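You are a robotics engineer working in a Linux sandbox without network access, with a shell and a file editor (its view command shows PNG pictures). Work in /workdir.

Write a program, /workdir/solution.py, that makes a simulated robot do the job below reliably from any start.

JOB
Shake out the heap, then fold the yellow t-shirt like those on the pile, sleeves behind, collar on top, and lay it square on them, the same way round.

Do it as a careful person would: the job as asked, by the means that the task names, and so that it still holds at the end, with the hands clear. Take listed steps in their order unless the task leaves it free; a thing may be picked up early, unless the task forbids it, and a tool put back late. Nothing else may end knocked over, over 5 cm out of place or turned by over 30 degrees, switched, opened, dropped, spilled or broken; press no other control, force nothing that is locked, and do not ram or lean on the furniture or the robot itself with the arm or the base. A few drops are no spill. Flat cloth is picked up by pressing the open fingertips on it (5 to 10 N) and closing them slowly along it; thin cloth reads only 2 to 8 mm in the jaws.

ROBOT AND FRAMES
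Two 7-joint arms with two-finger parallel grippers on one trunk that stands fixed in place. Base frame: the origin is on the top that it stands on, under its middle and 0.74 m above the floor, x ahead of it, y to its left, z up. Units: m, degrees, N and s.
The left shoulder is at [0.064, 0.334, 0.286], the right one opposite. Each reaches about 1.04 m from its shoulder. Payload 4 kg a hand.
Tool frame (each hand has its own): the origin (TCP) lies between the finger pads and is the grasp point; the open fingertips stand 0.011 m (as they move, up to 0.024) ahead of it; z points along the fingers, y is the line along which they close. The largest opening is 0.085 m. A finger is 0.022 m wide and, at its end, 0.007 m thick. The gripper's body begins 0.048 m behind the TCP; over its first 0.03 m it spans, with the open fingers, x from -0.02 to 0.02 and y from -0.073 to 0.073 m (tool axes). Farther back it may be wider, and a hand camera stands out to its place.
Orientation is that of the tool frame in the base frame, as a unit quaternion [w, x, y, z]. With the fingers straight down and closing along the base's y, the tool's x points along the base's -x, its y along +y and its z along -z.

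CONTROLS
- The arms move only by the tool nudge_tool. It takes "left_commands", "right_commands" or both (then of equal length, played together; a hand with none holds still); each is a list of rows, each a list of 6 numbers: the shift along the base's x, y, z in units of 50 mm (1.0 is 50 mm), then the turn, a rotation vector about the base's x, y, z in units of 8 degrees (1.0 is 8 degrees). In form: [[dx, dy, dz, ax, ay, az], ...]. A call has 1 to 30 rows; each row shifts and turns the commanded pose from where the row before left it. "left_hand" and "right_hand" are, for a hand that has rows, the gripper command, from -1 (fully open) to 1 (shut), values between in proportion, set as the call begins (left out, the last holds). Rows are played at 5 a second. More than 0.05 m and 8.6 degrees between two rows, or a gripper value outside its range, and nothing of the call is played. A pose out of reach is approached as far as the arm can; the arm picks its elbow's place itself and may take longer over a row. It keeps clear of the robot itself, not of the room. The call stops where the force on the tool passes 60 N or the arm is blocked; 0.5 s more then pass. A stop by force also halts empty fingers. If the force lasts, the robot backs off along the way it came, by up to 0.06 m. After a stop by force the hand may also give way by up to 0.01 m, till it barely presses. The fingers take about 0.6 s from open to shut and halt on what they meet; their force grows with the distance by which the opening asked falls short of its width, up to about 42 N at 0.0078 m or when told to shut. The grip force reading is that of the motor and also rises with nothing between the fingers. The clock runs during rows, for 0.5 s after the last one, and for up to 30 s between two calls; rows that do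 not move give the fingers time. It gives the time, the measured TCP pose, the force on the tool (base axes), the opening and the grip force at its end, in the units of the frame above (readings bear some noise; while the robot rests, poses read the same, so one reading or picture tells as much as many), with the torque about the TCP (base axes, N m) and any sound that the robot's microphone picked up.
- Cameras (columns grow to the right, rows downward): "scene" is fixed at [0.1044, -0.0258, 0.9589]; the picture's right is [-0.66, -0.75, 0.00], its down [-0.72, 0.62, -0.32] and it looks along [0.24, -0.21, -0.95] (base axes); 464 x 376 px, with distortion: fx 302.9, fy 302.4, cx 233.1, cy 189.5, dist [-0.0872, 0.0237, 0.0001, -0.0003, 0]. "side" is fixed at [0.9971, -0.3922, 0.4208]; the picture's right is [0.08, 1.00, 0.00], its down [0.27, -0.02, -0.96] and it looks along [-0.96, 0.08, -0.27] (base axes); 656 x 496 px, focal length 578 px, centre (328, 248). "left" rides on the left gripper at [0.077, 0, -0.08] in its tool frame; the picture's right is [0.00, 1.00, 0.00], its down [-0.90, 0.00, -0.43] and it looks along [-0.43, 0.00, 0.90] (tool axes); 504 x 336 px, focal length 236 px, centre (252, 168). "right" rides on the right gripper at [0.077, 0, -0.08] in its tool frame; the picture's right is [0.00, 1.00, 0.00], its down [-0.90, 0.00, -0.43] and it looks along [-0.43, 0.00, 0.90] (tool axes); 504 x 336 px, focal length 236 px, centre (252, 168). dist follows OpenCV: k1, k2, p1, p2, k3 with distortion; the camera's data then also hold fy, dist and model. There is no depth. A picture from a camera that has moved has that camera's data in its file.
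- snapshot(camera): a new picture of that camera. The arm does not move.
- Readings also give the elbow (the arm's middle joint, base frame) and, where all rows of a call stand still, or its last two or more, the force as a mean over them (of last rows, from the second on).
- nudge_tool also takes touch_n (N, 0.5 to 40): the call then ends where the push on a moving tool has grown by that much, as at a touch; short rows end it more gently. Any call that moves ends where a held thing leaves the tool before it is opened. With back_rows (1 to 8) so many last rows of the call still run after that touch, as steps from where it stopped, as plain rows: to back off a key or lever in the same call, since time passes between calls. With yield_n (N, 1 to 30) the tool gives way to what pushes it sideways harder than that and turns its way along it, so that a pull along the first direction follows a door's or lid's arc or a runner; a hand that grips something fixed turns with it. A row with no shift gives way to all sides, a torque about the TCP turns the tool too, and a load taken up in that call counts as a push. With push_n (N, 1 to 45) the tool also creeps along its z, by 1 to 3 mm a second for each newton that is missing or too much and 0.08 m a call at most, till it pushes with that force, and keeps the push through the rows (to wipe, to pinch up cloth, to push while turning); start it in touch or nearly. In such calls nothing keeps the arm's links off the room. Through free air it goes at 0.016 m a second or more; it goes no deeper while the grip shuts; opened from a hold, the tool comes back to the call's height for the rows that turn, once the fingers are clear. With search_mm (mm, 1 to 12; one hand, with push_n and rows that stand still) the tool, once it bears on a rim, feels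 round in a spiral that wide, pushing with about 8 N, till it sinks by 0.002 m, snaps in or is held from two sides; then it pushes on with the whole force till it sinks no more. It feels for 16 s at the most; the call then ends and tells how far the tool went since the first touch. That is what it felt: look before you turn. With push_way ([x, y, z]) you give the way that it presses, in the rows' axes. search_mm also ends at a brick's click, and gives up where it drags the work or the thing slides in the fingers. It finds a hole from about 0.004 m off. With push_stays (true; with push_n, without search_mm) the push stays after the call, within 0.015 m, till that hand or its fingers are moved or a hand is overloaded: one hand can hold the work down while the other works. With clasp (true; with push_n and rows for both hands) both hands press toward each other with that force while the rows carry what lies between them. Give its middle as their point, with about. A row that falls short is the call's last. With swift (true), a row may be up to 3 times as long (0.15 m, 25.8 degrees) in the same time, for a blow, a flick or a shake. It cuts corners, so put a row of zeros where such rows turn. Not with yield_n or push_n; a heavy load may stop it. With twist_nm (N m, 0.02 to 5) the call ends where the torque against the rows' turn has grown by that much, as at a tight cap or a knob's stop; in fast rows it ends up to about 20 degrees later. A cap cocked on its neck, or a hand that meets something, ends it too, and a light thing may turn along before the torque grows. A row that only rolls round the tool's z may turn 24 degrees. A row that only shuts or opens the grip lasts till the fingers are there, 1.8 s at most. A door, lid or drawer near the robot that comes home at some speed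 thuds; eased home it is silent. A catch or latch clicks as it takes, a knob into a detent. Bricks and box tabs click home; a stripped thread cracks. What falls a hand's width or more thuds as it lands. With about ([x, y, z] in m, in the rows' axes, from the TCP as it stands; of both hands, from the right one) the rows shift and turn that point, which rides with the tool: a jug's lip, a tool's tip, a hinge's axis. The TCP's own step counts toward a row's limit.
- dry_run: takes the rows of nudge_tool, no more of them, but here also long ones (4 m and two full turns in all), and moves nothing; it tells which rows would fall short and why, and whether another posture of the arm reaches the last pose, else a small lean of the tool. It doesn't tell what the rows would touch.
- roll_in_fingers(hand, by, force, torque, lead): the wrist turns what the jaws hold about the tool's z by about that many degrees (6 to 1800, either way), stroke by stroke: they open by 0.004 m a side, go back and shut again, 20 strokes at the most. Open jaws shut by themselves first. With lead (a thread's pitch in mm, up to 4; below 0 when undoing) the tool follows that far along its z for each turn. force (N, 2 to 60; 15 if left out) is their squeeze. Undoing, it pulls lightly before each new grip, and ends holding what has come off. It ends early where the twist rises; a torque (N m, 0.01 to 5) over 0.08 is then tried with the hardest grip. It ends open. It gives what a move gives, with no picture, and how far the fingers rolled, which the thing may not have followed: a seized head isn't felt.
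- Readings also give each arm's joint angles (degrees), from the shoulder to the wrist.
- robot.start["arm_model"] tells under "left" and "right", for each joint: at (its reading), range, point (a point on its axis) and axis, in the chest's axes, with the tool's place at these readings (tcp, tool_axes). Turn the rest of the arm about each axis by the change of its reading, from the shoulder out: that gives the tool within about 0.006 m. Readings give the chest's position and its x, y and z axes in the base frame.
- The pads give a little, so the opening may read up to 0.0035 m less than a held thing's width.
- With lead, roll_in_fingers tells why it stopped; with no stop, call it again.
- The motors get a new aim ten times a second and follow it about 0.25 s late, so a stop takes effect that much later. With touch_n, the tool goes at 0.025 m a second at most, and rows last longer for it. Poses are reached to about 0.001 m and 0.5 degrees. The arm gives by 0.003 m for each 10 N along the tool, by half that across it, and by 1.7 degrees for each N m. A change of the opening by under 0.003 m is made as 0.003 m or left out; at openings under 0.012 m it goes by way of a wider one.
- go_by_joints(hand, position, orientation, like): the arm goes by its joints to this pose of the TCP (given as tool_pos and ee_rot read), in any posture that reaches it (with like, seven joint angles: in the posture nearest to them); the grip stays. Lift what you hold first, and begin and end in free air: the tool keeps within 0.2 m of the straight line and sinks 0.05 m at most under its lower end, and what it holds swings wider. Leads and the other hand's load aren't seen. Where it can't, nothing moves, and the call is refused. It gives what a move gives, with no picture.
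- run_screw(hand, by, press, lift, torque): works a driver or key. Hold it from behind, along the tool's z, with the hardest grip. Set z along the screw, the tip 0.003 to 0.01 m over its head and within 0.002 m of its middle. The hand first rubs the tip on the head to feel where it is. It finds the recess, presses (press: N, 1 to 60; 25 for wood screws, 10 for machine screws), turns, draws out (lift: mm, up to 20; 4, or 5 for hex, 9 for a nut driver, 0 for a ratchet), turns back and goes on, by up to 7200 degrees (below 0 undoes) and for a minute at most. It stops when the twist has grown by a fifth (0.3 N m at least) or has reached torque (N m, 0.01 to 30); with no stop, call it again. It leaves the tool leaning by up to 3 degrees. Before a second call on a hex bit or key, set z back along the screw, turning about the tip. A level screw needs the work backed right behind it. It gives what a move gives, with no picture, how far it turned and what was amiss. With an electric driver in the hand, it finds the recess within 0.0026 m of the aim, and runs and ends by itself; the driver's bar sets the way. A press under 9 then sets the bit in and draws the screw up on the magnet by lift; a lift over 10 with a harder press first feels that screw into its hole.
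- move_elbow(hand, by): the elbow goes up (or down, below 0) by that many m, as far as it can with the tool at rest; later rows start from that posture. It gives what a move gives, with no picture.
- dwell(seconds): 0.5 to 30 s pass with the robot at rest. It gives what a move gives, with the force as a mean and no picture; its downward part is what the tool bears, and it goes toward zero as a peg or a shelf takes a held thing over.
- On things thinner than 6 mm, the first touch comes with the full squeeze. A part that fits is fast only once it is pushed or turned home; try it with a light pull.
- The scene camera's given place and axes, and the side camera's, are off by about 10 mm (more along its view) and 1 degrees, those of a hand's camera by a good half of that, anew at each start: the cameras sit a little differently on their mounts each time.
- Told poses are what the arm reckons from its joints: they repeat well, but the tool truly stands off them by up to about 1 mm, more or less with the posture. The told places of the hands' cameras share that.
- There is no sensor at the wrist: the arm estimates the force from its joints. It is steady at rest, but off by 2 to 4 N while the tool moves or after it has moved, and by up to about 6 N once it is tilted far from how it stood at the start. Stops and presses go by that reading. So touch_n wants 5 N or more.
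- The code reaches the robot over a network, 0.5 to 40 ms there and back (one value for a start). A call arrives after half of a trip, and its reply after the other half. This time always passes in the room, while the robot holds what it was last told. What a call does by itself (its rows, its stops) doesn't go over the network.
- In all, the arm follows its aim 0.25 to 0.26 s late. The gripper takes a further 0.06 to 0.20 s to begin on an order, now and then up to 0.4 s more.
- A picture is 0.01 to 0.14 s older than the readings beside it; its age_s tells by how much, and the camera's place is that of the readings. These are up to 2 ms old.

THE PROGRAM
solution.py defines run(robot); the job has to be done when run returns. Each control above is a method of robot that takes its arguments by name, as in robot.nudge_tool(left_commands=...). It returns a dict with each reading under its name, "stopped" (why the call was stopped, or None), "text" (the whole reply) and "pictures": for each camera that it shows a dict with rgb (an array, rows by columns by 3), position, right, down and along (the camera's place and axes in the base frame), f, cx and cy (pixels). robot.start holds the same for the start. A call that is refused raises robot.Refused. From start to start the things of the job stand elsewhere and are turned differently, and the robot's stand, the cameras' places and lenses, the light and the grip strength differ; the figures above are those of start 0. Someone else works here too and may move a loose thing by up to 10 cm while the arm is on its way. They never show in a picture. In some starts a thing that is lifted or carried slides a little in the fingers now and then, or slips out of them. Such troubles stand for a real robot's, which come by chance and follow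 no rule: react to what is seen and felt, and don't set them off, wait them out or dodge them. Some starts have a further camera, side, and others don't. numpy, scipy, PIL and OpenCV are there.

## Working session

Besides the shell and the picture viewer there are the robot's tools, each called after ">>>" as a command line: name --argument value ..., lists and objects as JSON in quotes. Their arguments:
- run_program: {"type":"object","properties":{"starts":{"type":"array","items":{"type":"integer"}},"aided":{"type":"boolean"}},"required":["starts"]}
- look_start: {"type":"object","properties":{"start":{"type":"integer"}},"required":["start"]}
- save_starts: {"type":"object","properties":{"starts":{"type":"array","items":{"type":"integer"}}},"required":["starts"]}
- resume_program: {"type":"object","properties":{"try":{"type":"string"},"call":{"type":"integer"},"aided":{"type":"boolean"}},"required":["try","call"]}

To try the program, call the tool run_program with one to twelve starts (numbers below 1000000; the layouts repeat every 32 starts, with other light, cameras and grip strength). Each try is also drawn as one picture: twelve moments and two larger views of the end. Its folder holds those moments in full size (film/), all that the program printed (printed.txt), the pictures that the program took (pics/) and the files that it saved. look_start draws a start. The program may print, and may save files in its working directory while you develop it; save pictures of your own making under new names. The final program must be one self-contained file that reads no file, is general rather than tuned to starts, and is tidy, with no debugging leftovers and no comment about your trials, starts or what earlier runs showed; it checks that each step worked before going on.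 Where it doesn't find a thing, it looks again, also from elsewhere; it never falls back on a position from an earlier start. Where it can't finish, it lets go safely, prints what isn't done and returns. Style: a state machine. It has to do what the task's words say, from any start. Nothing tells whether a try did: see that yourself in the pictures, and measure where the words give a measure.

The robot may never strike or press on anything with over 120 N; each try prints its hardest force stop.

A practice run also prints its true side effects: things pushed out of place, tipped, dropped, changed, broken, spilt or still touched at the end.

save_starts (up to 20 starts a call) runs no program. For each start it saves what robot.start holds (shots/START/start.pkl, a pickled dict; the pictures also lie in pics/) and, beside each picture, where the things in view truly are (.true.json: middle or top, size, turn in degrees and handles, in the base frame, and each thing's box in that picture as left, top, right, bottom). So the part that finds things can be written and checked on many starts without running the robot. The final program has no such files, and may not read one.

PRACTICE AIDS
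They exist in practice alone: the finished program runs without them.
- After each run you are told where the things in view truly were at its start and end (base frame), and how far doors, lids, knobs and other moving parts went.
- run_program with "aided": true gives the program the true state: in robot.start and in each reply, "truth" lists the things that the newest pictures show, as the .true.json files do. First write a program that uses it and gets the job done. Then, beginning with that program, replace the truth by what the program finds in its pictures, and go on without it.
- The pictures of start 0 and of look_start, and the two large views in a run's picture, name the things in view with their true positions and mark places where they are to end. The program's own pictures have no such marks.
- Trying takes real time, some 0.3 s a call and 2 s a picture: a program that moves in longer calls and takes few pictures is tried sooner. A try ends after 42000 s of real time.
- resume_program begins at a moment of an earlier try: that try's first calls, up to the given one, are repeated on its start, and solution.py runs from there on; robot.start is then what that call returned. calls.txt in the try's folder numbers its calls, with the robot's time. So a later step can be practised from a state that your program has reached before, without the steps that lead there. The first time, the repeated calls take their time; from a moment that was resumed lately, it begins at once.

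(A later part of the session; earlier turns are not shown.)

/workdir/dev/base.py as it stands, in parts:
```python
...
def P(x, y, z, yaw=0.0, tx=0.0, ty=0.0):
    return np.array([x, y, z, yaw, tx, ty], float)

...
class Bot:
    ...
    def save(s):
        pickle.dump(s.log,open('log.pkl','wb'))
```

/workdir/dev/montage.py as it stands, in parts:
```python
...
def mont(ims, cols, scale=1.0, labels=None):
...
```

View /workdir/view/a.png

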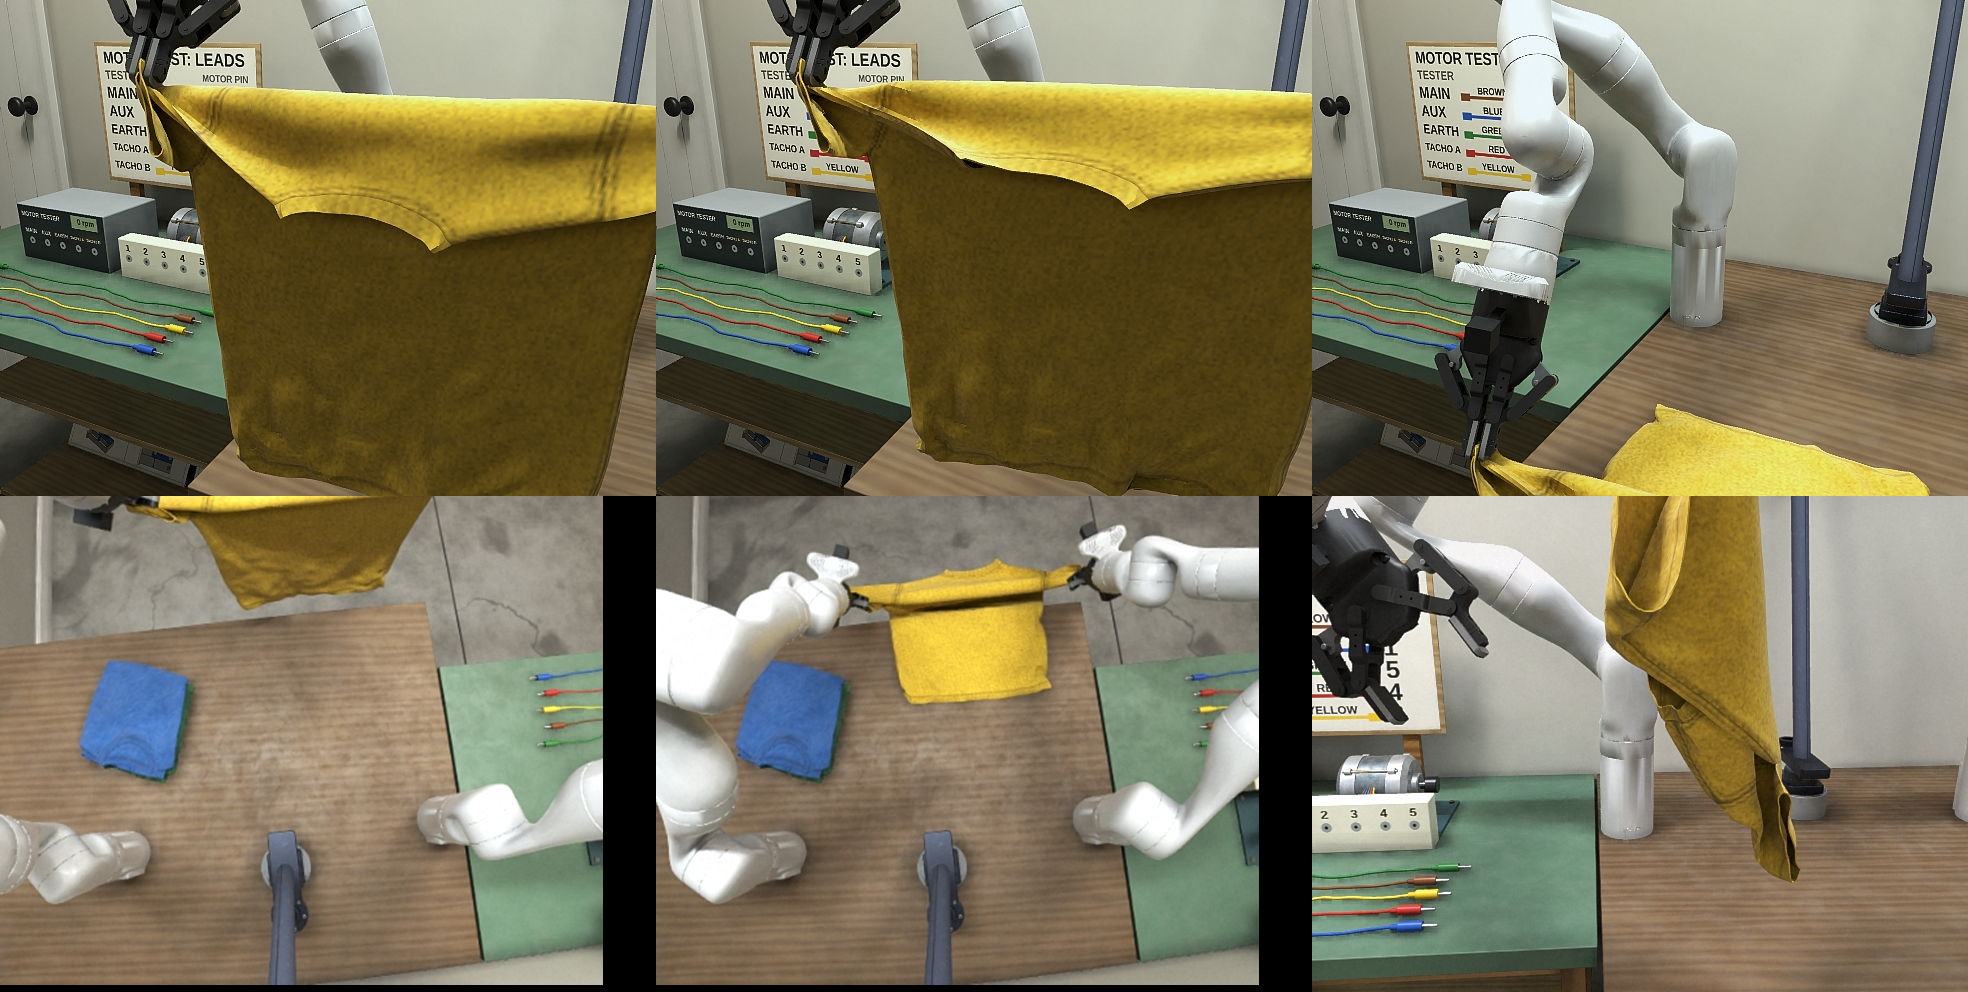

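```bash
cd /workdir; cat > dev/jit.py <<'E'
"""Tiny Python-subset -> x86-64 JIT. Floats are vec4 (scalars broadcast). Arg annotations: 'v','f','i' arrays."""
import ast, inspect, ctypes, mmap, struct, textwrap, numpy as np
GP=[0,1,2,6,8,9,10,11]
class C:
    def __init__(s,fn):
        t=ast.parse(textwrap.dedent(inspect.getsource(fn))).body[0]; s.g=fn.__globals__
        s.args={a.arg:(k,a.annotation.value) for k,a in enumerate(t.args.args)}
        s.b=bytearray(); s.var={}; s.pool=[]; s.lab=[]; s.fix=[]; s.loops=[]
        s.b+=b'\x53\x48\x89\xf3\x48\x81\xec'+struct.pack('<i',4096)
        s.b+=b'\x0f\xae\x1c\x24\xc7\x44\x24\x04\xc0\x9f\x00\x00\x0f\xae\x54\x24\x04'
        s.block(t.body)
        s.b+=b'\x0f\xae\x14\x24\x48\x81\xc4'+struct.pack('<i',4096)+b'\x5b\xc3'
        for p,l in s.fix: s.b[p:p+4]=struct.pack('<i',s.lab[l]-p-4)
        s.mem=mmap.mmap(-1,len(s.b)+64,prot=7); s.mem.write(bytes(s.b))
        s.f=ctypes.CFUNCTYPE(None,ctypes.c_void_p,ctypes.c_void_p)(ctypes.addressof(ctypes.c_char.from_buffer(s.mem)))
        s.P=np.frombuffer(b''.join(s.pool)+bytes(16),np.uint8).copy()
    def __call__(s,*a):
        for x,(k,t) in zip(a,s.args.values()): assert x.flags.c_contiguous and x.dtype==(np.int32 if t=='i' else np.float32),k
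        T=np.array([x.ctypes.data for x in a],np.int64); s.f(T.ctypes.data,s.P.ctypes.data)
    def rm(s,r,m):
        if isinstance(m,int): return bytes([0xc0|(r&7)<<3|m&7]),m>>3
        b,d=m; sib=b'\x24' if b&7==4 else b''
        if -128<=d<128: return bytes([0x40|(r&7)<<3|b&7])+sib+struct.pack('<b',d),b>>3
        return bytes([0x80|(r&7)<<3|b&7])+sib+struct.pack('<i',d),b>>3
    def v(s,op,r,a,m,pp=0,mm=1,w=0,imm=None):
        x,B=s.rm(r,m); s.b+=bytes([0xc4,(~(r>>3)&1)<<7|0x40|(~B&1)<<5|mm,w<<7|(~a&15)<<3|pp,op])+x+(bytes([imm]) if imm is not None else b'')
    def i(s,op,r,m,w=1):
        x,B=s.rm(r,m); s.b+=bytes([0x40|w<<3|(r>>3)<<2|B])+op+x
    def perm(s,d,a,imm): s.v(4,d,0,a,1,3,imm=imm)
    def const(s,x):
        x=x if isinstance(x,bytes) else struct.pack('<4f',*[x]*4)
        if x not in s.pool: s.pool.append(x)
        return (3,16*s.pool.index(x))
    def L(s): s.lab.append(None); return len(s.lab)-1
    def at(s,l): s.lab[l]=len(s.b)
    def jmp(s,l,cc=None):
        s.b+=b'\xe9' if cc is None else bytes([0x0f,0x80|cc]); s.fix.append((len(s.b),l)); s.b+=bytes(4)
    def res(s,e):
        if isinstance(e,ast.Name) and e.id not in s.var and e.id in s.g: return ast.Constant(s.g[e.id])
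        if isinstance(e,ast.UnaryOp) and isinstance(e.operand,ast.Constant): return ast.Constant(-e.operand.value)
        return e
    def ty(s,e):
        e=s.res(e)
        if isinstance(e,ast.Constant): return 'i' if isinstance(e.value,int) else 'f'
        if isinstance(e,ast.Name): return s.var[e.id][1]
        if isinstance(e,ast.Subscript): return 'i' if s.args[e.value.id][1]=='i' else 'f'
        if isinstance(e,ast.BinOp): return 'i' if s.ty(e.left)==s.ty(e.right)=='i' else 'f'
        if isinstance(e,ast.UnaryOp): return s.ty(e.operand)
        return 'i' if e.func.id=='floor' else 'f'
    def addr(s,e,gi,fi):
        k,t=s.args[e.value.id]; sh=4 if t=='v' else 2; r=GP[gi]; ix=s.res(e.slice); off=0
        if isinstance(ix,ast.Constant): s.i(b'\x8b',r,(7,8*k)); return (r,ix.value<<sh)
        if isinstance(ix,ast.BinOp) and isinstance(ix.op,ast.Add) and isinstance(ix.right,ast.Constant): off=ix.right.value<<sh; ix=ix.left
        s.ie(ix,gi,fi); s.i(b'\xc1',4,r); s.b.append(sh); s.i(b'\x03',r,(7,8*k)); return (r,off)
    def ie(s,e,gi,fi):
        e=s.res(e); r=GP[gi]; assert s.ty(e)=='i',ast.unparse(e)
        if isinstance(e,ast.Constant): s.i(b'\xc7',0,r); s.b+=struct.pack('<i',e.value)
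        elif isinstance(e,ast.Name): s.i(b'\x8b',r,s.var[e.id][0])
        elif isinstance(e,ast.Subscript): s.i(b'\x63',r,s.addr(e,gi,fi))
        elif isinstance(e,ast.BinOp):
            s.ie(e.left,gi,fi); s.ie(e.right,gi+1,fi)
            s.i({ast.Add:b'\x03',ast.Sub:b'\x2b',ast.Mult:b'\x0f\xaf',ast.BitAnd:b'\x23'}[type(e.op)],r,GP[gi+1])
        else: s.fe(e.args[0],gi,fi); s.v(8,fi,0,fi,1,3,imm=9); s.v(0x2c,r,0,fi,2,w=1)
    def opnd(s,e,gi,fi):
        e=s.res(e)
        if isinstance(e,ast.Constant): return s.const(float(e.value))
        if isinstance(e,ast.Name) and s.ty(e)=='f': return s.var[e.id][0]
        if isinstance(e,ast.Subscript) and s.args[e.value.id][1]=='v': return s.addr(e,gi,fi)
        s.fe(e,gi,fi); return fi
    def fe(s,e,gi,d):
        e=s.res(e); assert d<13
        if isinstance(e,ast.Constant): s.v(0x10,d,0,s.const(float(e.value)))
        elif s.ty(e)=='i': s.ie(e,gi,d); s.v(0x57,d,d,d); s.v(0x2a,d,d,GP[gi],2,w=1); s.perm(d,d,0)
        elif isinstance(e,ast.Name): s.v(0x10,d,0,s.var[e.id][0])
        elif isinstance(e,ast.Subscript):
            m=s.addr(e,gi,d)
            s.v(0x10,d,0,m) if s.args[e.value.id][1]=='v' else s.v(0x18,d,0,m,1,2)
        elif isinstance(e,ast.UnaryOp): s.fe(e.operand,gi,d); s.v(0x57,d,d,s.const(-0.0))
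        elif isinstance(e,ast.BinOp):
            s.fe(e.left,gi,d); s.v({ast.Add:0x58,ast.Mult:0x59,ast.Sub:0x5c,ast.Div:0x5e}[type(e.op)],d,d,s.opnd(e.right,gi,d+1))
        else:
            f=e.func.id; a=e.args; s.fe(a[0],gi,d)
            if f=='sqrt': s.v(0x51,d,0,d)
            elif f=='abs': s.v(0x54,d,d,s.const(b'\xff\xff\xff\x7f'*4))
            elif f in('min','max'): s.v(0x5d if f=='min' else 0x5f,d,d,s.opnd(a[1],gi,d+1))
            elif f in 'XYZ': s.perm(d,d,0x55*'XYZ'.index(f))
            elif f=='dot':
                s.v(0x59,d,d,s.opnd(a[1],gi,d+1)); s.perm(15,d,0xb1); s.v(0x58,d,d,15); s.perm(15,d,0x4e); s.v(0x58,d,d,15)
            elif f=='cross':
                s.fe(a[1],gi,d+1); s.perm(15,d+1,0xc9); s.v(0x59,15,15,d); s.perm(d,d,0xc9); s.v(0x59,d,d,d+1); s.v(0x5c,d,15,d); s.perm(d,d,0xc9)
            elif f=='vec':
                s.fe(a[1],gi,d+1); s.v(0x21,d,d,d+1,1,3,imm=0x10); s.fe(a[2],gi,d+1); s.v(0x21,d,d,d+1,1,3,imm=0x28)
            else: raise Exception(f)
    def slot(s,n,t):
        if n not in s.var: s.var[n]=((4,16+16*len(s.var)),t); assert len(s.var)<250
        assert s.var[n][1]==t,n
        return s.var[n][0]
    def assign(s,t,e):
        k=s.ty(e)
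        if isinstance(t,ast.Subscript):
            a=s.args[t.value.id][1]
            if a=='i': s.ie(e,0,0); s.i(b'\x89',0,s.addr(t,1,0),0)
            else: s.fe(e,0,0); s.v(0x11,0,0,s.addr(t,0,1),0 if a=='v' else 2)
        elif k=='i': s.ie(e,0,0); s.i(b'\x89',0,s.slot(t.id,k))
        else: s.fe(e,0,0); s.v(0x11,0,0,s.slot(t.id,k))
    def cond(s,e,no):
        if isinstance(e,ast.BoolOp):
            if isinstance(e.op,ast.And):
                for x in e.values: s.cond(x,no)
            else:
                yes=s.L()
                for x in e.values[:-1]: n=s.L(); s.cond(x,n); s.jmp(yes); s.at(n)
                s.cond(e.values[-1],no); s.at(yes)
            return
        a,b,o=e.left,e.comparators[0],type(e.ops[0])
        if s.ty(a)==s.ty(b)=='i':
            s.ie(a,0,0); s.ie(b,1,0); s.i(b'\x3b',0,1); s.jmp(no,{ast.Lt:13,ast.LtE:15,ast.Gt:14,ast.GtE:12,ast.Eq:5,ast.NotEq:4}[o])
        else:
            s.fe(a,0,0); s.v(0x2e,0,0,s.opnd(b,0,1)); s.jmp(no,{ast.Lt:3,ast.LtE:7,ast.Gt:6,ast.GtE:2,ast.Eq:5,ast.NotEq:4}[o])
    def block(s,B):
        for t in B:
            if isinstance(t,ast.Assign): s.assign(t.targets[0],t.value)
            elif isinstance(t,ast.AugAssign): s.assign(t.target,ast.BinOp(t.target,t.op,t.value))
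            elif isinstance(t,ast.If):
                no,end=s.L(),s.L(); s.cond(t.test,no); s.block(t.body)
                if t.orelse: s.jmp(end)
                s.at(no); s.block(t.orelse); s.at(end)
            elif isinstance(t,ast.For):
                a=t.iter.args; a=[ast.Constant(0)]+a if len(a)==1 else a; hi=ast.Name('_h%d'%len(s.loops))
                s.assign(hi,a[1]); s.assign(t.target,a[0]); top,nx,end=s.L(),s.L(),s.L(); s.at(top)
                s.cond(ast.Compare(t.target,[ast.Lt()],[hi]),end); s.loops.append((nx,end)); s.block(t.body); s.loops.pop()
                s.at(nx); s.assign(t.target,ast.BinOp(t.target,ast.Add(),ast.Constant(1))); s.jmp(top); s.at(end)
            elif isinstance(t,ast.Continue): s.jmp(s.loops[-1][0])
            elif isinstance(t,ast.Break): s.jmp(s.loops[-1][1])
            else: raise Exception(ast.dump(t))
def jit(f): return C(f)
E
cat > dev/cloth.py <<'E'
import numpy as np, cv2
from scipy.spatial import Delaunay, cKDTree
from jit import jit
DT=0.0005; TH=0.0024; MAXC=60000; MAXP=400000; CELL=0.027
@jit
def broad(x:'v',T:'i',E:'i',n:'i',mid:'v',key:'i',start:'i',order:'i',srt:'v',VT:'i',EE:'i'):
    for mode in range(2):
        m=n[0]
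        if mode==1: m=n[2]
        for i in range(8193): start[i]=0
        for i in range(m):
            p=x[i]
            if mode==1: p=(x[E[2*i]]+x[E[2*i+1]])*0.5
            mid[i]=p
            c=p/CELL
            k=(floor(X(c))&31)*256+(floor(Y(c))&31)*8+(floor(Z(c))&7)
            key[i]=k
            start[k]+=1
        for i in range(1,8193): start[i]+=start[i-1]
        for i in range(m):
            k=key[i]
            start[k]-=1
            order[start[k]]=i
            srt[start[k]]=mid[i]
        cnt=0
        if mode==0: m=n[1]
        for t in range(m):
            if mode==0:
                a=T[3*t]; b=T[3*t+1]; e=T[3*t+2]
                p=(x[a]+x[b]+x[e])*0.33333
                nn=cross(x[b]-x[a],x[e]-x[a]); nn=nn/sqrt(dot(nn,nn)+1e-20)
                r=0.0155
            else:
                a=E[2*t]; b=E[2*t+1]
                p=mid[t]; r=0.0165
            lo=(p-r)/CELL; hi=(p+r)/CELL
            for ix in range(floor(X(lo)),floor(X(hi))+1):
                for iy in range(floor(Y(lo)),floor(Y(hi))+1):
                    for iz in range(floor(Z(lo)),floor(Z(hi))+1):
                        k=(ix&31)*256+(iy&31)*8+(iz&7)
                        for q in range(start[k],start[k+1]):
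                            d=srt[q]-p
                            if dot(d,d)>r*r: continue
                            j=order[q]
                            if cnt>=MAXP: continue
                            if mode==0:
                                if j==a or j==b or j==e or abs(dot(d,nn))>0.009: continue
                                VT[2*cnt]=j; VT[2*cnt+1]=t; cnt+=1
                            elif j>t:
                                e=E[2*j]; f=E[2*j+1]
                                if e==a or e==b or f==a or f==b: continue
                                u=x[b]-x[a]; w=x[f]-x[e]
                                uu=dot(u,u); ww=dot(w,w); uw=dot(u,w); du=dot(d,u); dw=dot(d,w)
                                den=uu*ww-uw*uw
                                if den<0.08*uu*ww: continue
                                if abs(du*ww-dw*uw)>0.62*den or abs(du*uw-dw*uu)>0.62*den: continue
                                nn=cross(u,w); dn=dot(d,nn)
                                if dn*dn>0.00006*den: continue
                                EE[2*cnt]=t; EE[2*cnt+1]=j; cnt+=1
        n[4+mode]=cnt
@jit
def narrow(x:'v',T:'i',E:'i',n:'i',VT:'i',EE:'i',ci:'i',cw:'f',cn:'v',th:'f'):
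    m=0
    for k in range(n[4]):
        j=VT[2*k]; t=3*VT[2*k+1]; a=T[t]; b=T[t+1]; c=T[t+2]
        u=x[b]-x[a]; w=x[c]-x[a]; d=x[j]-x[a]
        nn=cross(u,w); q=1.0/(dot(nn,nn)+1e-20)
        s1=dot(cross(d,w),nn)*q; s2=dot(cross(u,d),nn)*q
        if s1<-0.05 or s2<-0.05 or s1+s2>1.05: continue
        nn=nn*sqrt(q); h=dot(d,nn)
        if abs(h)>0.005 or m>=MAXC: continue
        if h<0.0: nn=-nn
        o=4*m; ci[o]=j; ci[o+1]=a; ci[o+2]=b; ci[o+3]=c
        o=6*m; cw[o]=1.0; cw[o+1]=s1+s2-1.0; cw[o+2]=-s1; cw[o+3]=-s2; cw[o+4]=1.0/(1.0+s1*s1+s2*s2+(1.0-s1-s2)*(1.0-s1-s2)); cw[o+5]=min(th[j],th[a]); cn[m]=nn; m+=1
    for k in range(n[5]):
        t=2*EE[2*k]; a=E[t]; b=E[t+1]; t=2*EE[2*k+1]; c=E[t]; j=E[t+1]
        u=x[b]-x[a]; w=x[j]-x[c]; d=x[a]-x[c]
        nn=cross(u,w); q=1.0/(dot(nn,nn)+1e-20)
        s1=dot(cross(w,d),nn)*q; s2=dot(cross(u,d),nn)*q
        if s1<0.0 or s2<0.0 or s1>1.0 or s2>1.0: continue
        nn=nn*sqrt(q); h=dot(d,nn)
        if abs(h)>0.0035 or m>=MAXC: continue
        if h<0.0: nn=-nn
        o=4*m; ci[o]=a; ci[o+1]=b; ci[o+2]=c; ci[o+3]=j
        o=6*m; cw[o]=1.0-s1; cw[o+1]=s1; cw[o+2]=s2-1.0; cw[o+3]=-s2; cw[o+4]=1.0/((1.0-s1)*(1.0-s1)+s1*s1+s2*s2+(1.0-s2)*(1.0-s2)); cw[o+5]=0.75*min(th[a],th[c]); cn[m]=nn; m+=1
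    n[6]=m
@jit
def step(x:'v',xp:'v',v:'v',nrm:'v',n:'i',E:'i',rest:'f',B:'i',bw:'f',ci:'i',cw:'f',cn:'v',att:'i',ap:'v',av:'v',frc:'v',box:'v',par:'f',T:'i'):
    N=n[0]
    for i in range(N): nrm[i]=vec(0.0,0.0,1e-9)
    for t in range(n[1]):
        a=T[3*t]; b=T[3*t+1]; c=T[3*t+2]
        q=cross(x[b]-x[a],x[c]-x[a]); nrm[a]+=q; nrm[b]+=q; nrm[c]+=q
    for i in range(N):
        q=nrm[i]; q=q/sqrt(dot(q,q)+1e-30); s=dot(v[i],q)
        v[i]=v[i]*(1.0-4.0*DT*par[4])-q*(s*(par[5]*abs(s)+par[6])*4.0*DT)
    for k in range(n[3]):
        o=4*k; a=B[o]; b=B[o+1]; c=B[o+2]; e=B[o+3]
        q=(x[a]*bw[o]+x[b]*bw[o+1]+x[c]*bw[o+2]+x[e]*bw[o+3]+(v[a]*bw[o]+v[b]*bw[o+1]+v[c]*bw[o+2]+v[e]*bw[o+3])*par[7])*(par[0]*4.0*DT)
        v[a]-=q*bw[o]; v[b]-=q*bw[o+1]; v[c]-=q*bw[o+2]; v[e]-=q*bw[o+3]
    g=vec(0.0,0.0,-9.81*DT)
    for sub in range(4):
        for i in range(N):
            xp[i]=x[i]; v[i]+=g; x[i]+=v[i]*DT
        for k in range(n[2]):
            a=E[2*k]; b=E[2*k+1]; d=x[b]-x[a]
            d=d*((1.0-rest[k]/sqrt(dot(d,d)+1e-12))*par[1])
            x[a]+=d; x[b]-=d
        for k in range(n[6]):
            o=4*k; a=ci[o]; b=ci[o+1]; c=ci[o+2]; e=ci[o+3]; o=6*k
            d=x[a]*cw[o]+x[b]*cw[o+1]+x[c]*cw[o+2]+x[e]*cw[o+3]
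            h=cw[o+5]-dot(d,cn[k])
            if h>0.0:
                h=min(h*0.5,0.0002)
                d-=xp[a]*cw[o]+xp[b]*cw[o+1]+xp[c]*cw[o+2]+xp[e]*cw[o+3]
                d-=cn[k]*dot(d,cn[k])
                d=(cn[k]*h-d*min(0.7,par[3]*h/sqrt(dot(d,d)+1e-20)))*cw[o+4]
                x[a]+=d*cw[o]; x[b]+=d*cw[o+1]; x[c]+=d*cw[o+2]; x[e]+=d*cw[o+3]
        for i in range(N):
            p=x[i]
            if att[i]>=0:
                ap[i]+=av[i]; frc[att[i]]+=p-ap[i]; p=ap[i]
            elif Z(p)<0.05:
                for k in range(3):
                    ax=box[4*k+2]; ay=box[4*k+3]; d=p-box[4*k]
                    d=vec(dot(d,ax),dot(d,ay),Z(d)); hb=box[4*k+1]
                    d-=max(min(d,hb),-hb); s=dot(d,d)
                    if s<0.000144 and s>1e-12:
                        s=sqrt(s); q=(ax*X(d)+ay*Y(d)+vec(0.0,0.0,Z(d)))/s; h=0.012-s
                        d=p-xp[i]; d-=q*dot(d,q)
                        p+=q*h-d*min(1.0,par[2]*h/sqrt(dot(d,d)+1e-20))
            if X(p)<0.13:
                for k in range(3):
                    d=p-box[12+k]; d=vec(X(d),Y(d),0.0); s=sqrt(dot(d,d))
                    if s<0.048: p+=d*(0.048/s-1.0)
            x[i]=p; v[i]=(p-xp[i])*(1.0/DT)
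@jit
def raster(p:'v',T:'i',n:'i',zb:'f',ib:'i',bb:'v'):
    W=n[1]; H=n[2]
    for t in range(n[0]):
        a=p[T[3*t]]; b=p[T[3*t+1]]; c=p[T[3*t+2]]
        lo=max(min(min(a,b),c),vec(0.0,0.0,-1e9)); hi=min(max(max(a,b),c),vec(W-1,H-1,1e9))
        if Z(lo)<=0.0: continue
        u=b-a; w=c-a; den=X(u)*Y(w)-Y(u)*X(w)
        if abs(den)<1e-6: continue
        for j in range(floor(Y(lo)),floor(Y(hi))+1):
            for i in range(floor(X(lo)),floor(X(hi))+1):
                dx=i-X(a); dy=j-Y(a)
                s1=(dx*Y(w)-dy*X(w))/den; s2=(X(u)*dy-Y(u)*dx)/den
                if s1<-0.001 or s2<-0.001 or s1+s2>1.001: continue
                z=Z(a)+s1*Z(u)+s2*Z(w); k=j*W+i
                if z>zb[k]:
                    zb[k]=z; ib[k]=t; bb[k]=vec(s1,s2,den)

KEY=dict(hem=(0.161,0),pit=(0.161,0.305),cuff=(0.213,0.282),tip=(0.264,0.377),sh=(0.161,0.438),neck=(0.058,0.475))
def mesh(h=0.0145):
    K={k:np.array(v) for k,v in KEY.items()}
    def seg(a,b): n=max(1,round(np.linalg.norm(b-a)/h)); return [a+(b-a)*i/n for i in range(n)]
    panels=[]
    for dip in (0.055,0.015):
        half=[]
        for a,b,seam in [(np.zeros(2),K['hem'],0),(K['hem'],K['pit'],1),(K['pit'],K['cuff'],1),(K['cuff'],K['tip'],0),(K['tip'],K['sh'],1),(K['sh'],K['neck'],1)]:
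            half+=[(p,seam or (i==0 and a[0]>0)) for i,p in enumerate(seg(a,b))]
        nn=6 if dip>0.03 else 4
        for i in range(nn):
            an=np.pi/2*i/nn; f=np.cos(an) if dip>0.03 else 1-i/nn
            half.append((np.array([K['neck'][0]*f,K['neck'][1]-dip*np.sqrt(1-f*f)]),i==0))
        loop=half+[(np.array([0,K['neck'][1]-dip]),0)]+[(p*[-1,1],s) for p,s in half[:0:-1]]
        bp=np.array([p for p,_ in loop]); poly=(bp*1000).astype(np.float32)
        g=np.array([((i+0.5*(j%2))*h,(j+0.0)*h*0.866) for j in range(45) for i in range(-22,23)])
        g=g[[cv2.pointPolygonTest(poly,tuple(map(float,p*1000)),True)>h*600 for p in g]]
        uv=np.r_[bp,g]
        for it in range(12):
            T=Delaunay(uv).simplices
            T=T[[cv2.pointPolygonTest(poly,tuple(map(float,uv[t].mean(0)*1000)),True)>0.5 for t in T]]
            S=np.zeros_like(uv); c=np.zeros(len(uv))
            for k in range(3): np.add.at(S,T[:,k],uv[T].mean(1)); np.add.at(c,T[:,k],1)
            uv[len(bp):]=(S/c[:,None])[len(bp):]
        panels.append((uv,T,np.r_[[bool(s) for _,s in loop],np.zeros(len(g),bool)]))
    (u0,T0,s0),(u1,T1,s1)=panels
    idx=np.zeros(len(u1),int); idx[s1]=cKDTree(u0).query(u1[s1])[1]; idx[~s1]=len(u0)+np.arange((~s1).sum())
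    uv=np.r_[u0,u1[~s1]]; side=np.r_[np.where(s0,0,1),-np.ones((~s1).sum())]
    T1=idx[T1][:,::-1]; T=np.r_[T0,T1]; front=np.arange(len(T))<len(T0)
    ed={}
    for ti,t in enumerate(T):
        for k in range(3): ed.setdefault(tuple(sorted((t[k],t[(k+1)%3]))),[]).append((t[(k+2)%3],front[ti]))
    E=np.array(list(ed)); B=[];W=[]
    cr=lambda a,b:abs(a[0]*b[1]-a[1]*b[0]); cot=lambda a,b:a@b/cr(a,b)
    for (a,b),o in ed.items():
        for f in (True,False):
            oo=[q for q,ff in o if ff==f]
            if len(oo)==2:
                c,d=oo; e0=uv[b]-uv[a]; e1=uv[c]-uv[a]; e2=uv[d]-uv[a]; e3=uv[c]-uv[b]; e4=uv[d]-uv[b]
                c1,c2,c3,c4=cot(e0,e1),cot(e0,e2),cot(-e0,e3),cot(-e0,e4)
                B.append((a,b,c,d)); W.append(np.array([c3+c4,c1+c2,-c1-c3,-c2-c4])*np.sqrt(2/(cr(e0,e1)+cr(e0,e2))))
    area=sum(cr(uv[t[1]]-uv[t[0]],uv[t[2]]-uv[t[0]]) for t in T)/2
    return uv,side,T,front,E[np.random.RandomState(0).permutation(len(E))],np.array(B),np.array(W),area
UV,SIDE,TRI,FRONT,EDG,BEN,BW,AREA=mesh()
f32=lambda a:np.ascontiguousarray(a,np.float32); i32=lambda a:np.ascontiguousarray(a,np.int32)
def v4(a): a=np.atleast_2d(a); return f32(np.c_[a,np.zeros(len(a))])
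class Cloth:
    RHO=0.17
    def __init__(s,pile=(0.35,0.28,0.0),lgb=0.016,mu=0.45,muc=0.5):
        N=len(UV); s.N=N; s.m=s.RHO*AREA/N
        s.x=v4(np.c_[UV,0.004+SIDE*TH/2]); s.xp=s.x.copy(); s.v=s.x*0; s.nrm=s.x*0
        s.T,s.E,s.B,s.bw=i32(TRI),i32(EDG),i32(BEN),f32(BW); s.rest=f32(np.linalg.norm(UV[EDG[:,0]]-UV[EDG[:,1]],axis=1))
        s.n=i32([N,len(TRI),len(EDG),len(BEN),0,0,0]); s.att=-np.ones(N,np.int32); s.ap=s.x*0; s.av=s.x*0; s.frc=np.zeros((2,4),np.float32)
        s.th=np.full(N,TH,np.float32); s.th0=s.th.copy(); s.th0[SIDE==0]=TH*0.5
        s.par=f32([s.RHO*9.81*lgb**3/s.m*1.2,0.40,mu,muc,1.0,2.5,1.0,0.0015]); s.set_pile(pile); s.alloc()
    def alloc(s):
        M=len(EDG); z=lambda *n:np.zeros(n,np.int32); f=lambda *n:np.zeros(n,np.float32)
        s.w=dict(mid=f(M,4),key=z(M),start=z(8194),order=z(M),srt=f(M,4),VT=z(2*MAXP),EE=z(2*MAXP),ci=z(4*MAXC),cw=f(6*MAXC),cn=f(MAXC,4))
    def __getstate__(s): return {k:v for k,v in s.__dict__.items() if k!='w'}
    def __setstate__(s,d): s.__dict__.update(d); s.alloc()
    def set_pile(s,p):
        s.pile=p; c,sn=np.cos(np.radians(p[2])),np.sin(np.radians(p[2])); r=0.011
        s.box=v4([[0.15,0.134,-0.02],[0.4-r,0.516-r,0.02-r],[1,0,0],[0,1,0],[0.07,-0.87,-0.02],[0.32-r,0.5-r,0.02-r],[1,0,0],[0,1,0],
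                  [p[0],p[1],0.0],[0.122-r,0.1075-r,0.041-r],[c,sn,0],[-sn,c,0],[0.06,-0.33,0],[0.06,0.33,0],[0,0,0]])
    def tick(s):
        "10 ms"
        w=s.w; s.frc[:]=0; s.th[:]=s.th0; s.th[s.att>=0]=0.0005
        for k in range(5):
            if k==0 or (k==3 and np.abs(s.v).max()>0.5): broad(s.x,s.T,s.E,s.n,w['mid'],w['key'],w['start'],w['order'],w['srt'],w['VT'],w['EE'])
            narrow(s.x,s.T,s.E,s.n,w['VT'],w['EE'],w['ci'],w['cw'],w['cn'],s.th)
            step(s.x,s.xp,s.v,s.nrm,s.n,s.E,s.rest,s.B,s.bw,w['ci'],w['cw'],w['cn'],s.att,s.ap,s.av,s.frc,s.box,s.par,s.T)
        return s.frc[:,:3]*s.m/DT**2/20
def near(u,v,side=None):
    d=np.linalg.norm(UV-[u,v],axis=1)
    if side is not None: d=d+(SIDE!=side)
    return int(d.argmin())
E
cat > dev/render.py <<'E'
import numpy as np, cv2
from cloth import *
def box(c,h,yaw=0):
    cs,sn=np.cos(np.radians(yaw)),np.sin(np.radians(yaw))
    V=np.array([[a,b,d] for a in(-1,1) for b in(-1,1) for d in(-1,1)])*h@np.array([[cs,sn,0],[-sn,cs,0],[0,0,1]])+c
    return V,np.array([[1,5,7],[1,7,3],[0,1,3],[0,3,2],[4,6,7],[4,7,5],[0,4,5],[0,5,1],[2,3,7],[2,7,6]])
def tube(a,b,r,n=8):
    a,b=np.array(a,float),np.array(b,float); z=(b-a)/np.linalg.norm(b-a); x=np.cross(z,[0.3,0.5,0.81]); x/=np.linalg.norm(x); y=np.cross(z,x)
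    m=4; V=np.array([a+(b-a)*j/m+r*(x*np.cos(t)+y*np.sin(t)) for j in range(m+1) for t in np.arange(n)*2*np.pi/n])
    return V,np.array([t for j in range(m) for i in range(n) for t in([j*n+i,j*n+(i+1)%n,j*n+n+i],[j*n+(i+1)%n,j*n+n+(i+1)%n,j*n+n+i])])
def render(cl,cam,extra=(),W=504,H=336):
    pos,R=np.array(cam['position']),np.array([cam['right'],cam['down'],cam['along']]); f=cam['f']
    jj,ii=np.mgrid[:H,:W]; ray=np.stack([(ii-cam['cx'])/f,(jj-cam['cy'])/f,np.ones((H,W))],-1)@R
    t=-pos[2]/np.where(np.abs(ray[...,2])<1e-6,1e-6,ray[...,2]); p=pos+ray*t[...,None]
    img=np.full((H,W,3),(165,162,155),np.float32); zb=np.zeros((H,W),np.float32)
    for m,c in(((p[...,0]<0.55)&(p[...,0]>-0.25)&(p[...,1]>-0.382)&(p[...,1]<0.65),(150,118,90)),((p[...,0]<0.39)&(p[...,0]>-0.25)&(p[...,1]<-0.385)&(p[...,1]>-1.4),(115,160,130))):
        m&=t>0; img[m]=c; zb[m]=1/t[m]
    V=[cl.x[:,:3].astype(float)];T=[TRI];col=[np.tile([225,185,45],(len(TRI),1))]; n=cl.N
    px,py,pa=cl.pile
    for (v,tt),c in [(box([px,py,0.031],[0.122,0.1075,0.01],pa),(55,105,190)),(box([px-0.01,py-0.005,0.01],[0.122,0.1075,0.01],pa-3),(35,100,60)),(tube([0,0,0],[0,0,1],0.025),(80,85,110)),(tube([0,0,0],[0,0,0.1],0.045),(70,70,80))]+list(extra):
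        V.append(v);T.append(tt+n);n+=len(v);col.append(np.tile(c,(len(tt),1)))
    V=np.vstack(V);T=np.vstack(T);col=np.vstack(col).astype(np.float32)
    q=(V-pos)@R.T; z=np.where(q[:,2]>0.01,1/np.maximum(q[:,2],1e-3),-1)
    ib=-np.ones((H,W),np.int32); bb=np.zeros((H,W,4),np.float32)
    raster(v4(np.c_[cam['cx']+f*q[:,0]*z,cam['cy']+f*q[:,1]*z,z]),i32(T),i32([len(T),W,H]),zb,ib,bb)
    N=np.cross(V[T[:,1]]-V[T[:,0]],V[T[:,2]]-V[T[:,0]]); N/=np.linalg.norm(N,axis=1)[:,None]+1e-12
    facing=np.sum(N*(pos-V[T[:,0]]),1)>0; N*=np.where(facing,1,-1)[:,None]
    sh=0.55+0.45*np.clip(N@np.array([0.3,0.35,0.88]),-0.3,1)
    m=ib>=0; k=ib[m]; c=col[k].copy(); isc=k<len(TRI); kc=k[isc]; b=bb[m][isc]
    uv=UV[TRI[kc,0]]*(1-b[:,:1]-b[:,1:2])+UV[TRI[kc,1]]*b[:,:1]+UV[TRI[kc,2]]*b[:,1:2]
    pr=np.zeros(len(kc),bool)
    for u,v,r in PRINT: pr|=np.hypot(uv[:,0]-u,uv[:,1]-v)<r
    cc=c[isc]; cc[pr&FRONT[kc]&facing[kc]]=(60,150,200); c[isc]=cc
    img[m]=c*sh[k][:,None]
    return np.clip(cv2.GaussianBlur(img,(0,0),0.6)+np.random.randn(H,W,3)*2,0,255).astype(np.uint8)
PRINT=[(0.0,0.3,0.03),(0.045,0.33,0.013),(-0.04,0.27,0.016)]
def lookat(eye,tgt,up=(0,0,1),f=400):
    a=np.array(tgt,float)-eye; a/=np.linalg.norm(a); r=np.cross(a,up); r/=np.linalg.norm(r)
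    return dict(position=np.array(eye,float),right=r,down=np.cross(a,r),along=a,f=f,cx=252,cy=168)
E
cat > dev/t1.py <<'E'
import sys,time; sys.path.insert(0,'/workdir/dev')
from render import *; from montage import *
c=Cloth(); print(c.n,AREA/2)
c.x[:,:3]=np.c_[0.5-UV[:,1]*0.9-0.05,-0.12+UV[:,0],0.004+SIDE*TH/2*-1]; c.x[:,0]=0.53-UV[:,1]
ims=[]
def go(goals,T):
    n=int(T*100); st={h:c.ap[c.att==h].copy() for h in goals}
    for k in range(n):
        a=(k+1)/n; a=a*a*(3-2*a)
        for h,g in goals.items():
            m=c.att==h; c.av[m]=(st[h]+a*(v4(g)-st[h].mean(0))-c.ap[m])/20
        f=c.tick()
    c.av[:]=0
    print(f.round(1).tolist(),c.n[4:],np.abs(c.v).max())
    ims.append(render(c,lookat([1.2,-0.3,0.5],[0.45,-0.12,0.25])))
def grab(h,u,v):
    m=np.linalg.norm(UV-[u,v],axis=1)<0.02; c.att[m]=h; c.ap[m]=c.x[m]
t=time.time()
go({},0.5); grab(0,0.25,0.375); grab(1,-0.25,0.375)
go({0:[0.55,0.1,0.43],1:[0.55,-0.38,0.43]},2); go({0:[0.55,0.145,0.43],1:[0.55,-0.38,0.43]},1);go({},1)
c.att[c.att==1]=-1; go({0:[0.45,-0.2,0.65]},2); go({},1)
for k in [(0.161,0),(-0.161,0),(0.264,0.377),(-0.264,0.377),(0,0.46)]: print(k,c.x[near(*k),:3].round(3))
go({0:[0.3,-0.1,0.08]},2); c.att[:]=-1; go({},1)
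grab(0,0.15,0.01); go({0:[0.45,-0.2,0.65]},2); go({},1)
for k in [(0.161,0),(-0.161,0),(0.264,0.377),(-0.264,0.377),(0,0.46)]: print(k,c.x[near(*k),:3].round(3))
grab(1,-0.25,0.375); go({0:[0.55,0.13,0.43],1:[0.55,-0.41,0.43]},2); go({},1)
print('real/sim',(time.time()-t)/16.5)
Image.fromarray(mont(ims,4,0.9)).save('/workdir/view/a.png')
E
python3 dev/t1.py
```

```text
[1851 3614 5467 5293    0    0    0] 0.16582253501605648
[[0.0, 0.0, 0.0], [0.0, 0.0, 0.0]] [10939 20306 15336] 0.010391696
[[0.0, -0.3, -0.3], [0.0, 0.3, -0.3]] [10832 15932  7540] 0.15521048
[[0.0, -1.2, -0.3], [0.0, 1.3, -0.3]] [ 9651 15859  8927] 0.11336803
[[-0.0, -1.3, -0.3], [0.0, 1.3, -0.3]] [ 9981 16922  9788] 0.054240223
[[-0.0, 0.0, -0.5], [0.0, 0.0, 0.0]] [11460  8044  3348] 0.32681224
[[0.0, 0.0, -0.6], [0.0, 0.0, 0.0]] [11531  8371  3583] 0.09208917
(0.161, 0) [ 0.419 -0.195  0.245]
(-0.161, 0) [ 0.469 -0.165  0.107]
(0.264, 0.377) [ 0.445 -0.183  0.649]
(-0.264, 0.377) [ 0.394 -0.203  0.152]
(0, 0.46) [ 0.421 -0.137  0.417]
[[-0.0, 0.0, 0.0], [0.0, 0.0, 0.0]] [13834  7686  2590] 0.24983005
[[0.0, 0.0, 0.0], [0.0, 0.0, 0.0]] [11567  6296  2149] 0.1823902
[[-0.0, 0.0, -0.5], [0.0, 0.0, 0.0]] [8989 5756 2214] 0.2530813
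[[0.0, 0.0, -0.6], [0.0, 0.0, 0.0]] [9067 5727 2232] 0.11062621
(0.161, 0) [ 0.443 -0.214  0.652]
(-0.161, 0) [ 0.589 -0.151  0.559]
(0.264, 0.377) [ 0.445 -0.094  0.329]
(-0.264, 0.377) [ 0.526 -0.205  0.287]
(0, 0.46) [ 0.392 -0.213  0.312]
[[0.0, -1.7, -0.3], [0.0, 1.7, -0.3]] [12011  9465  3502] 0.4329681
[[-0.0, -1.7, -0.3], [0.0, 1.7, -0.3]] [12186  9805  3604] 0.13124941
real/sim 2.607909419319846
```

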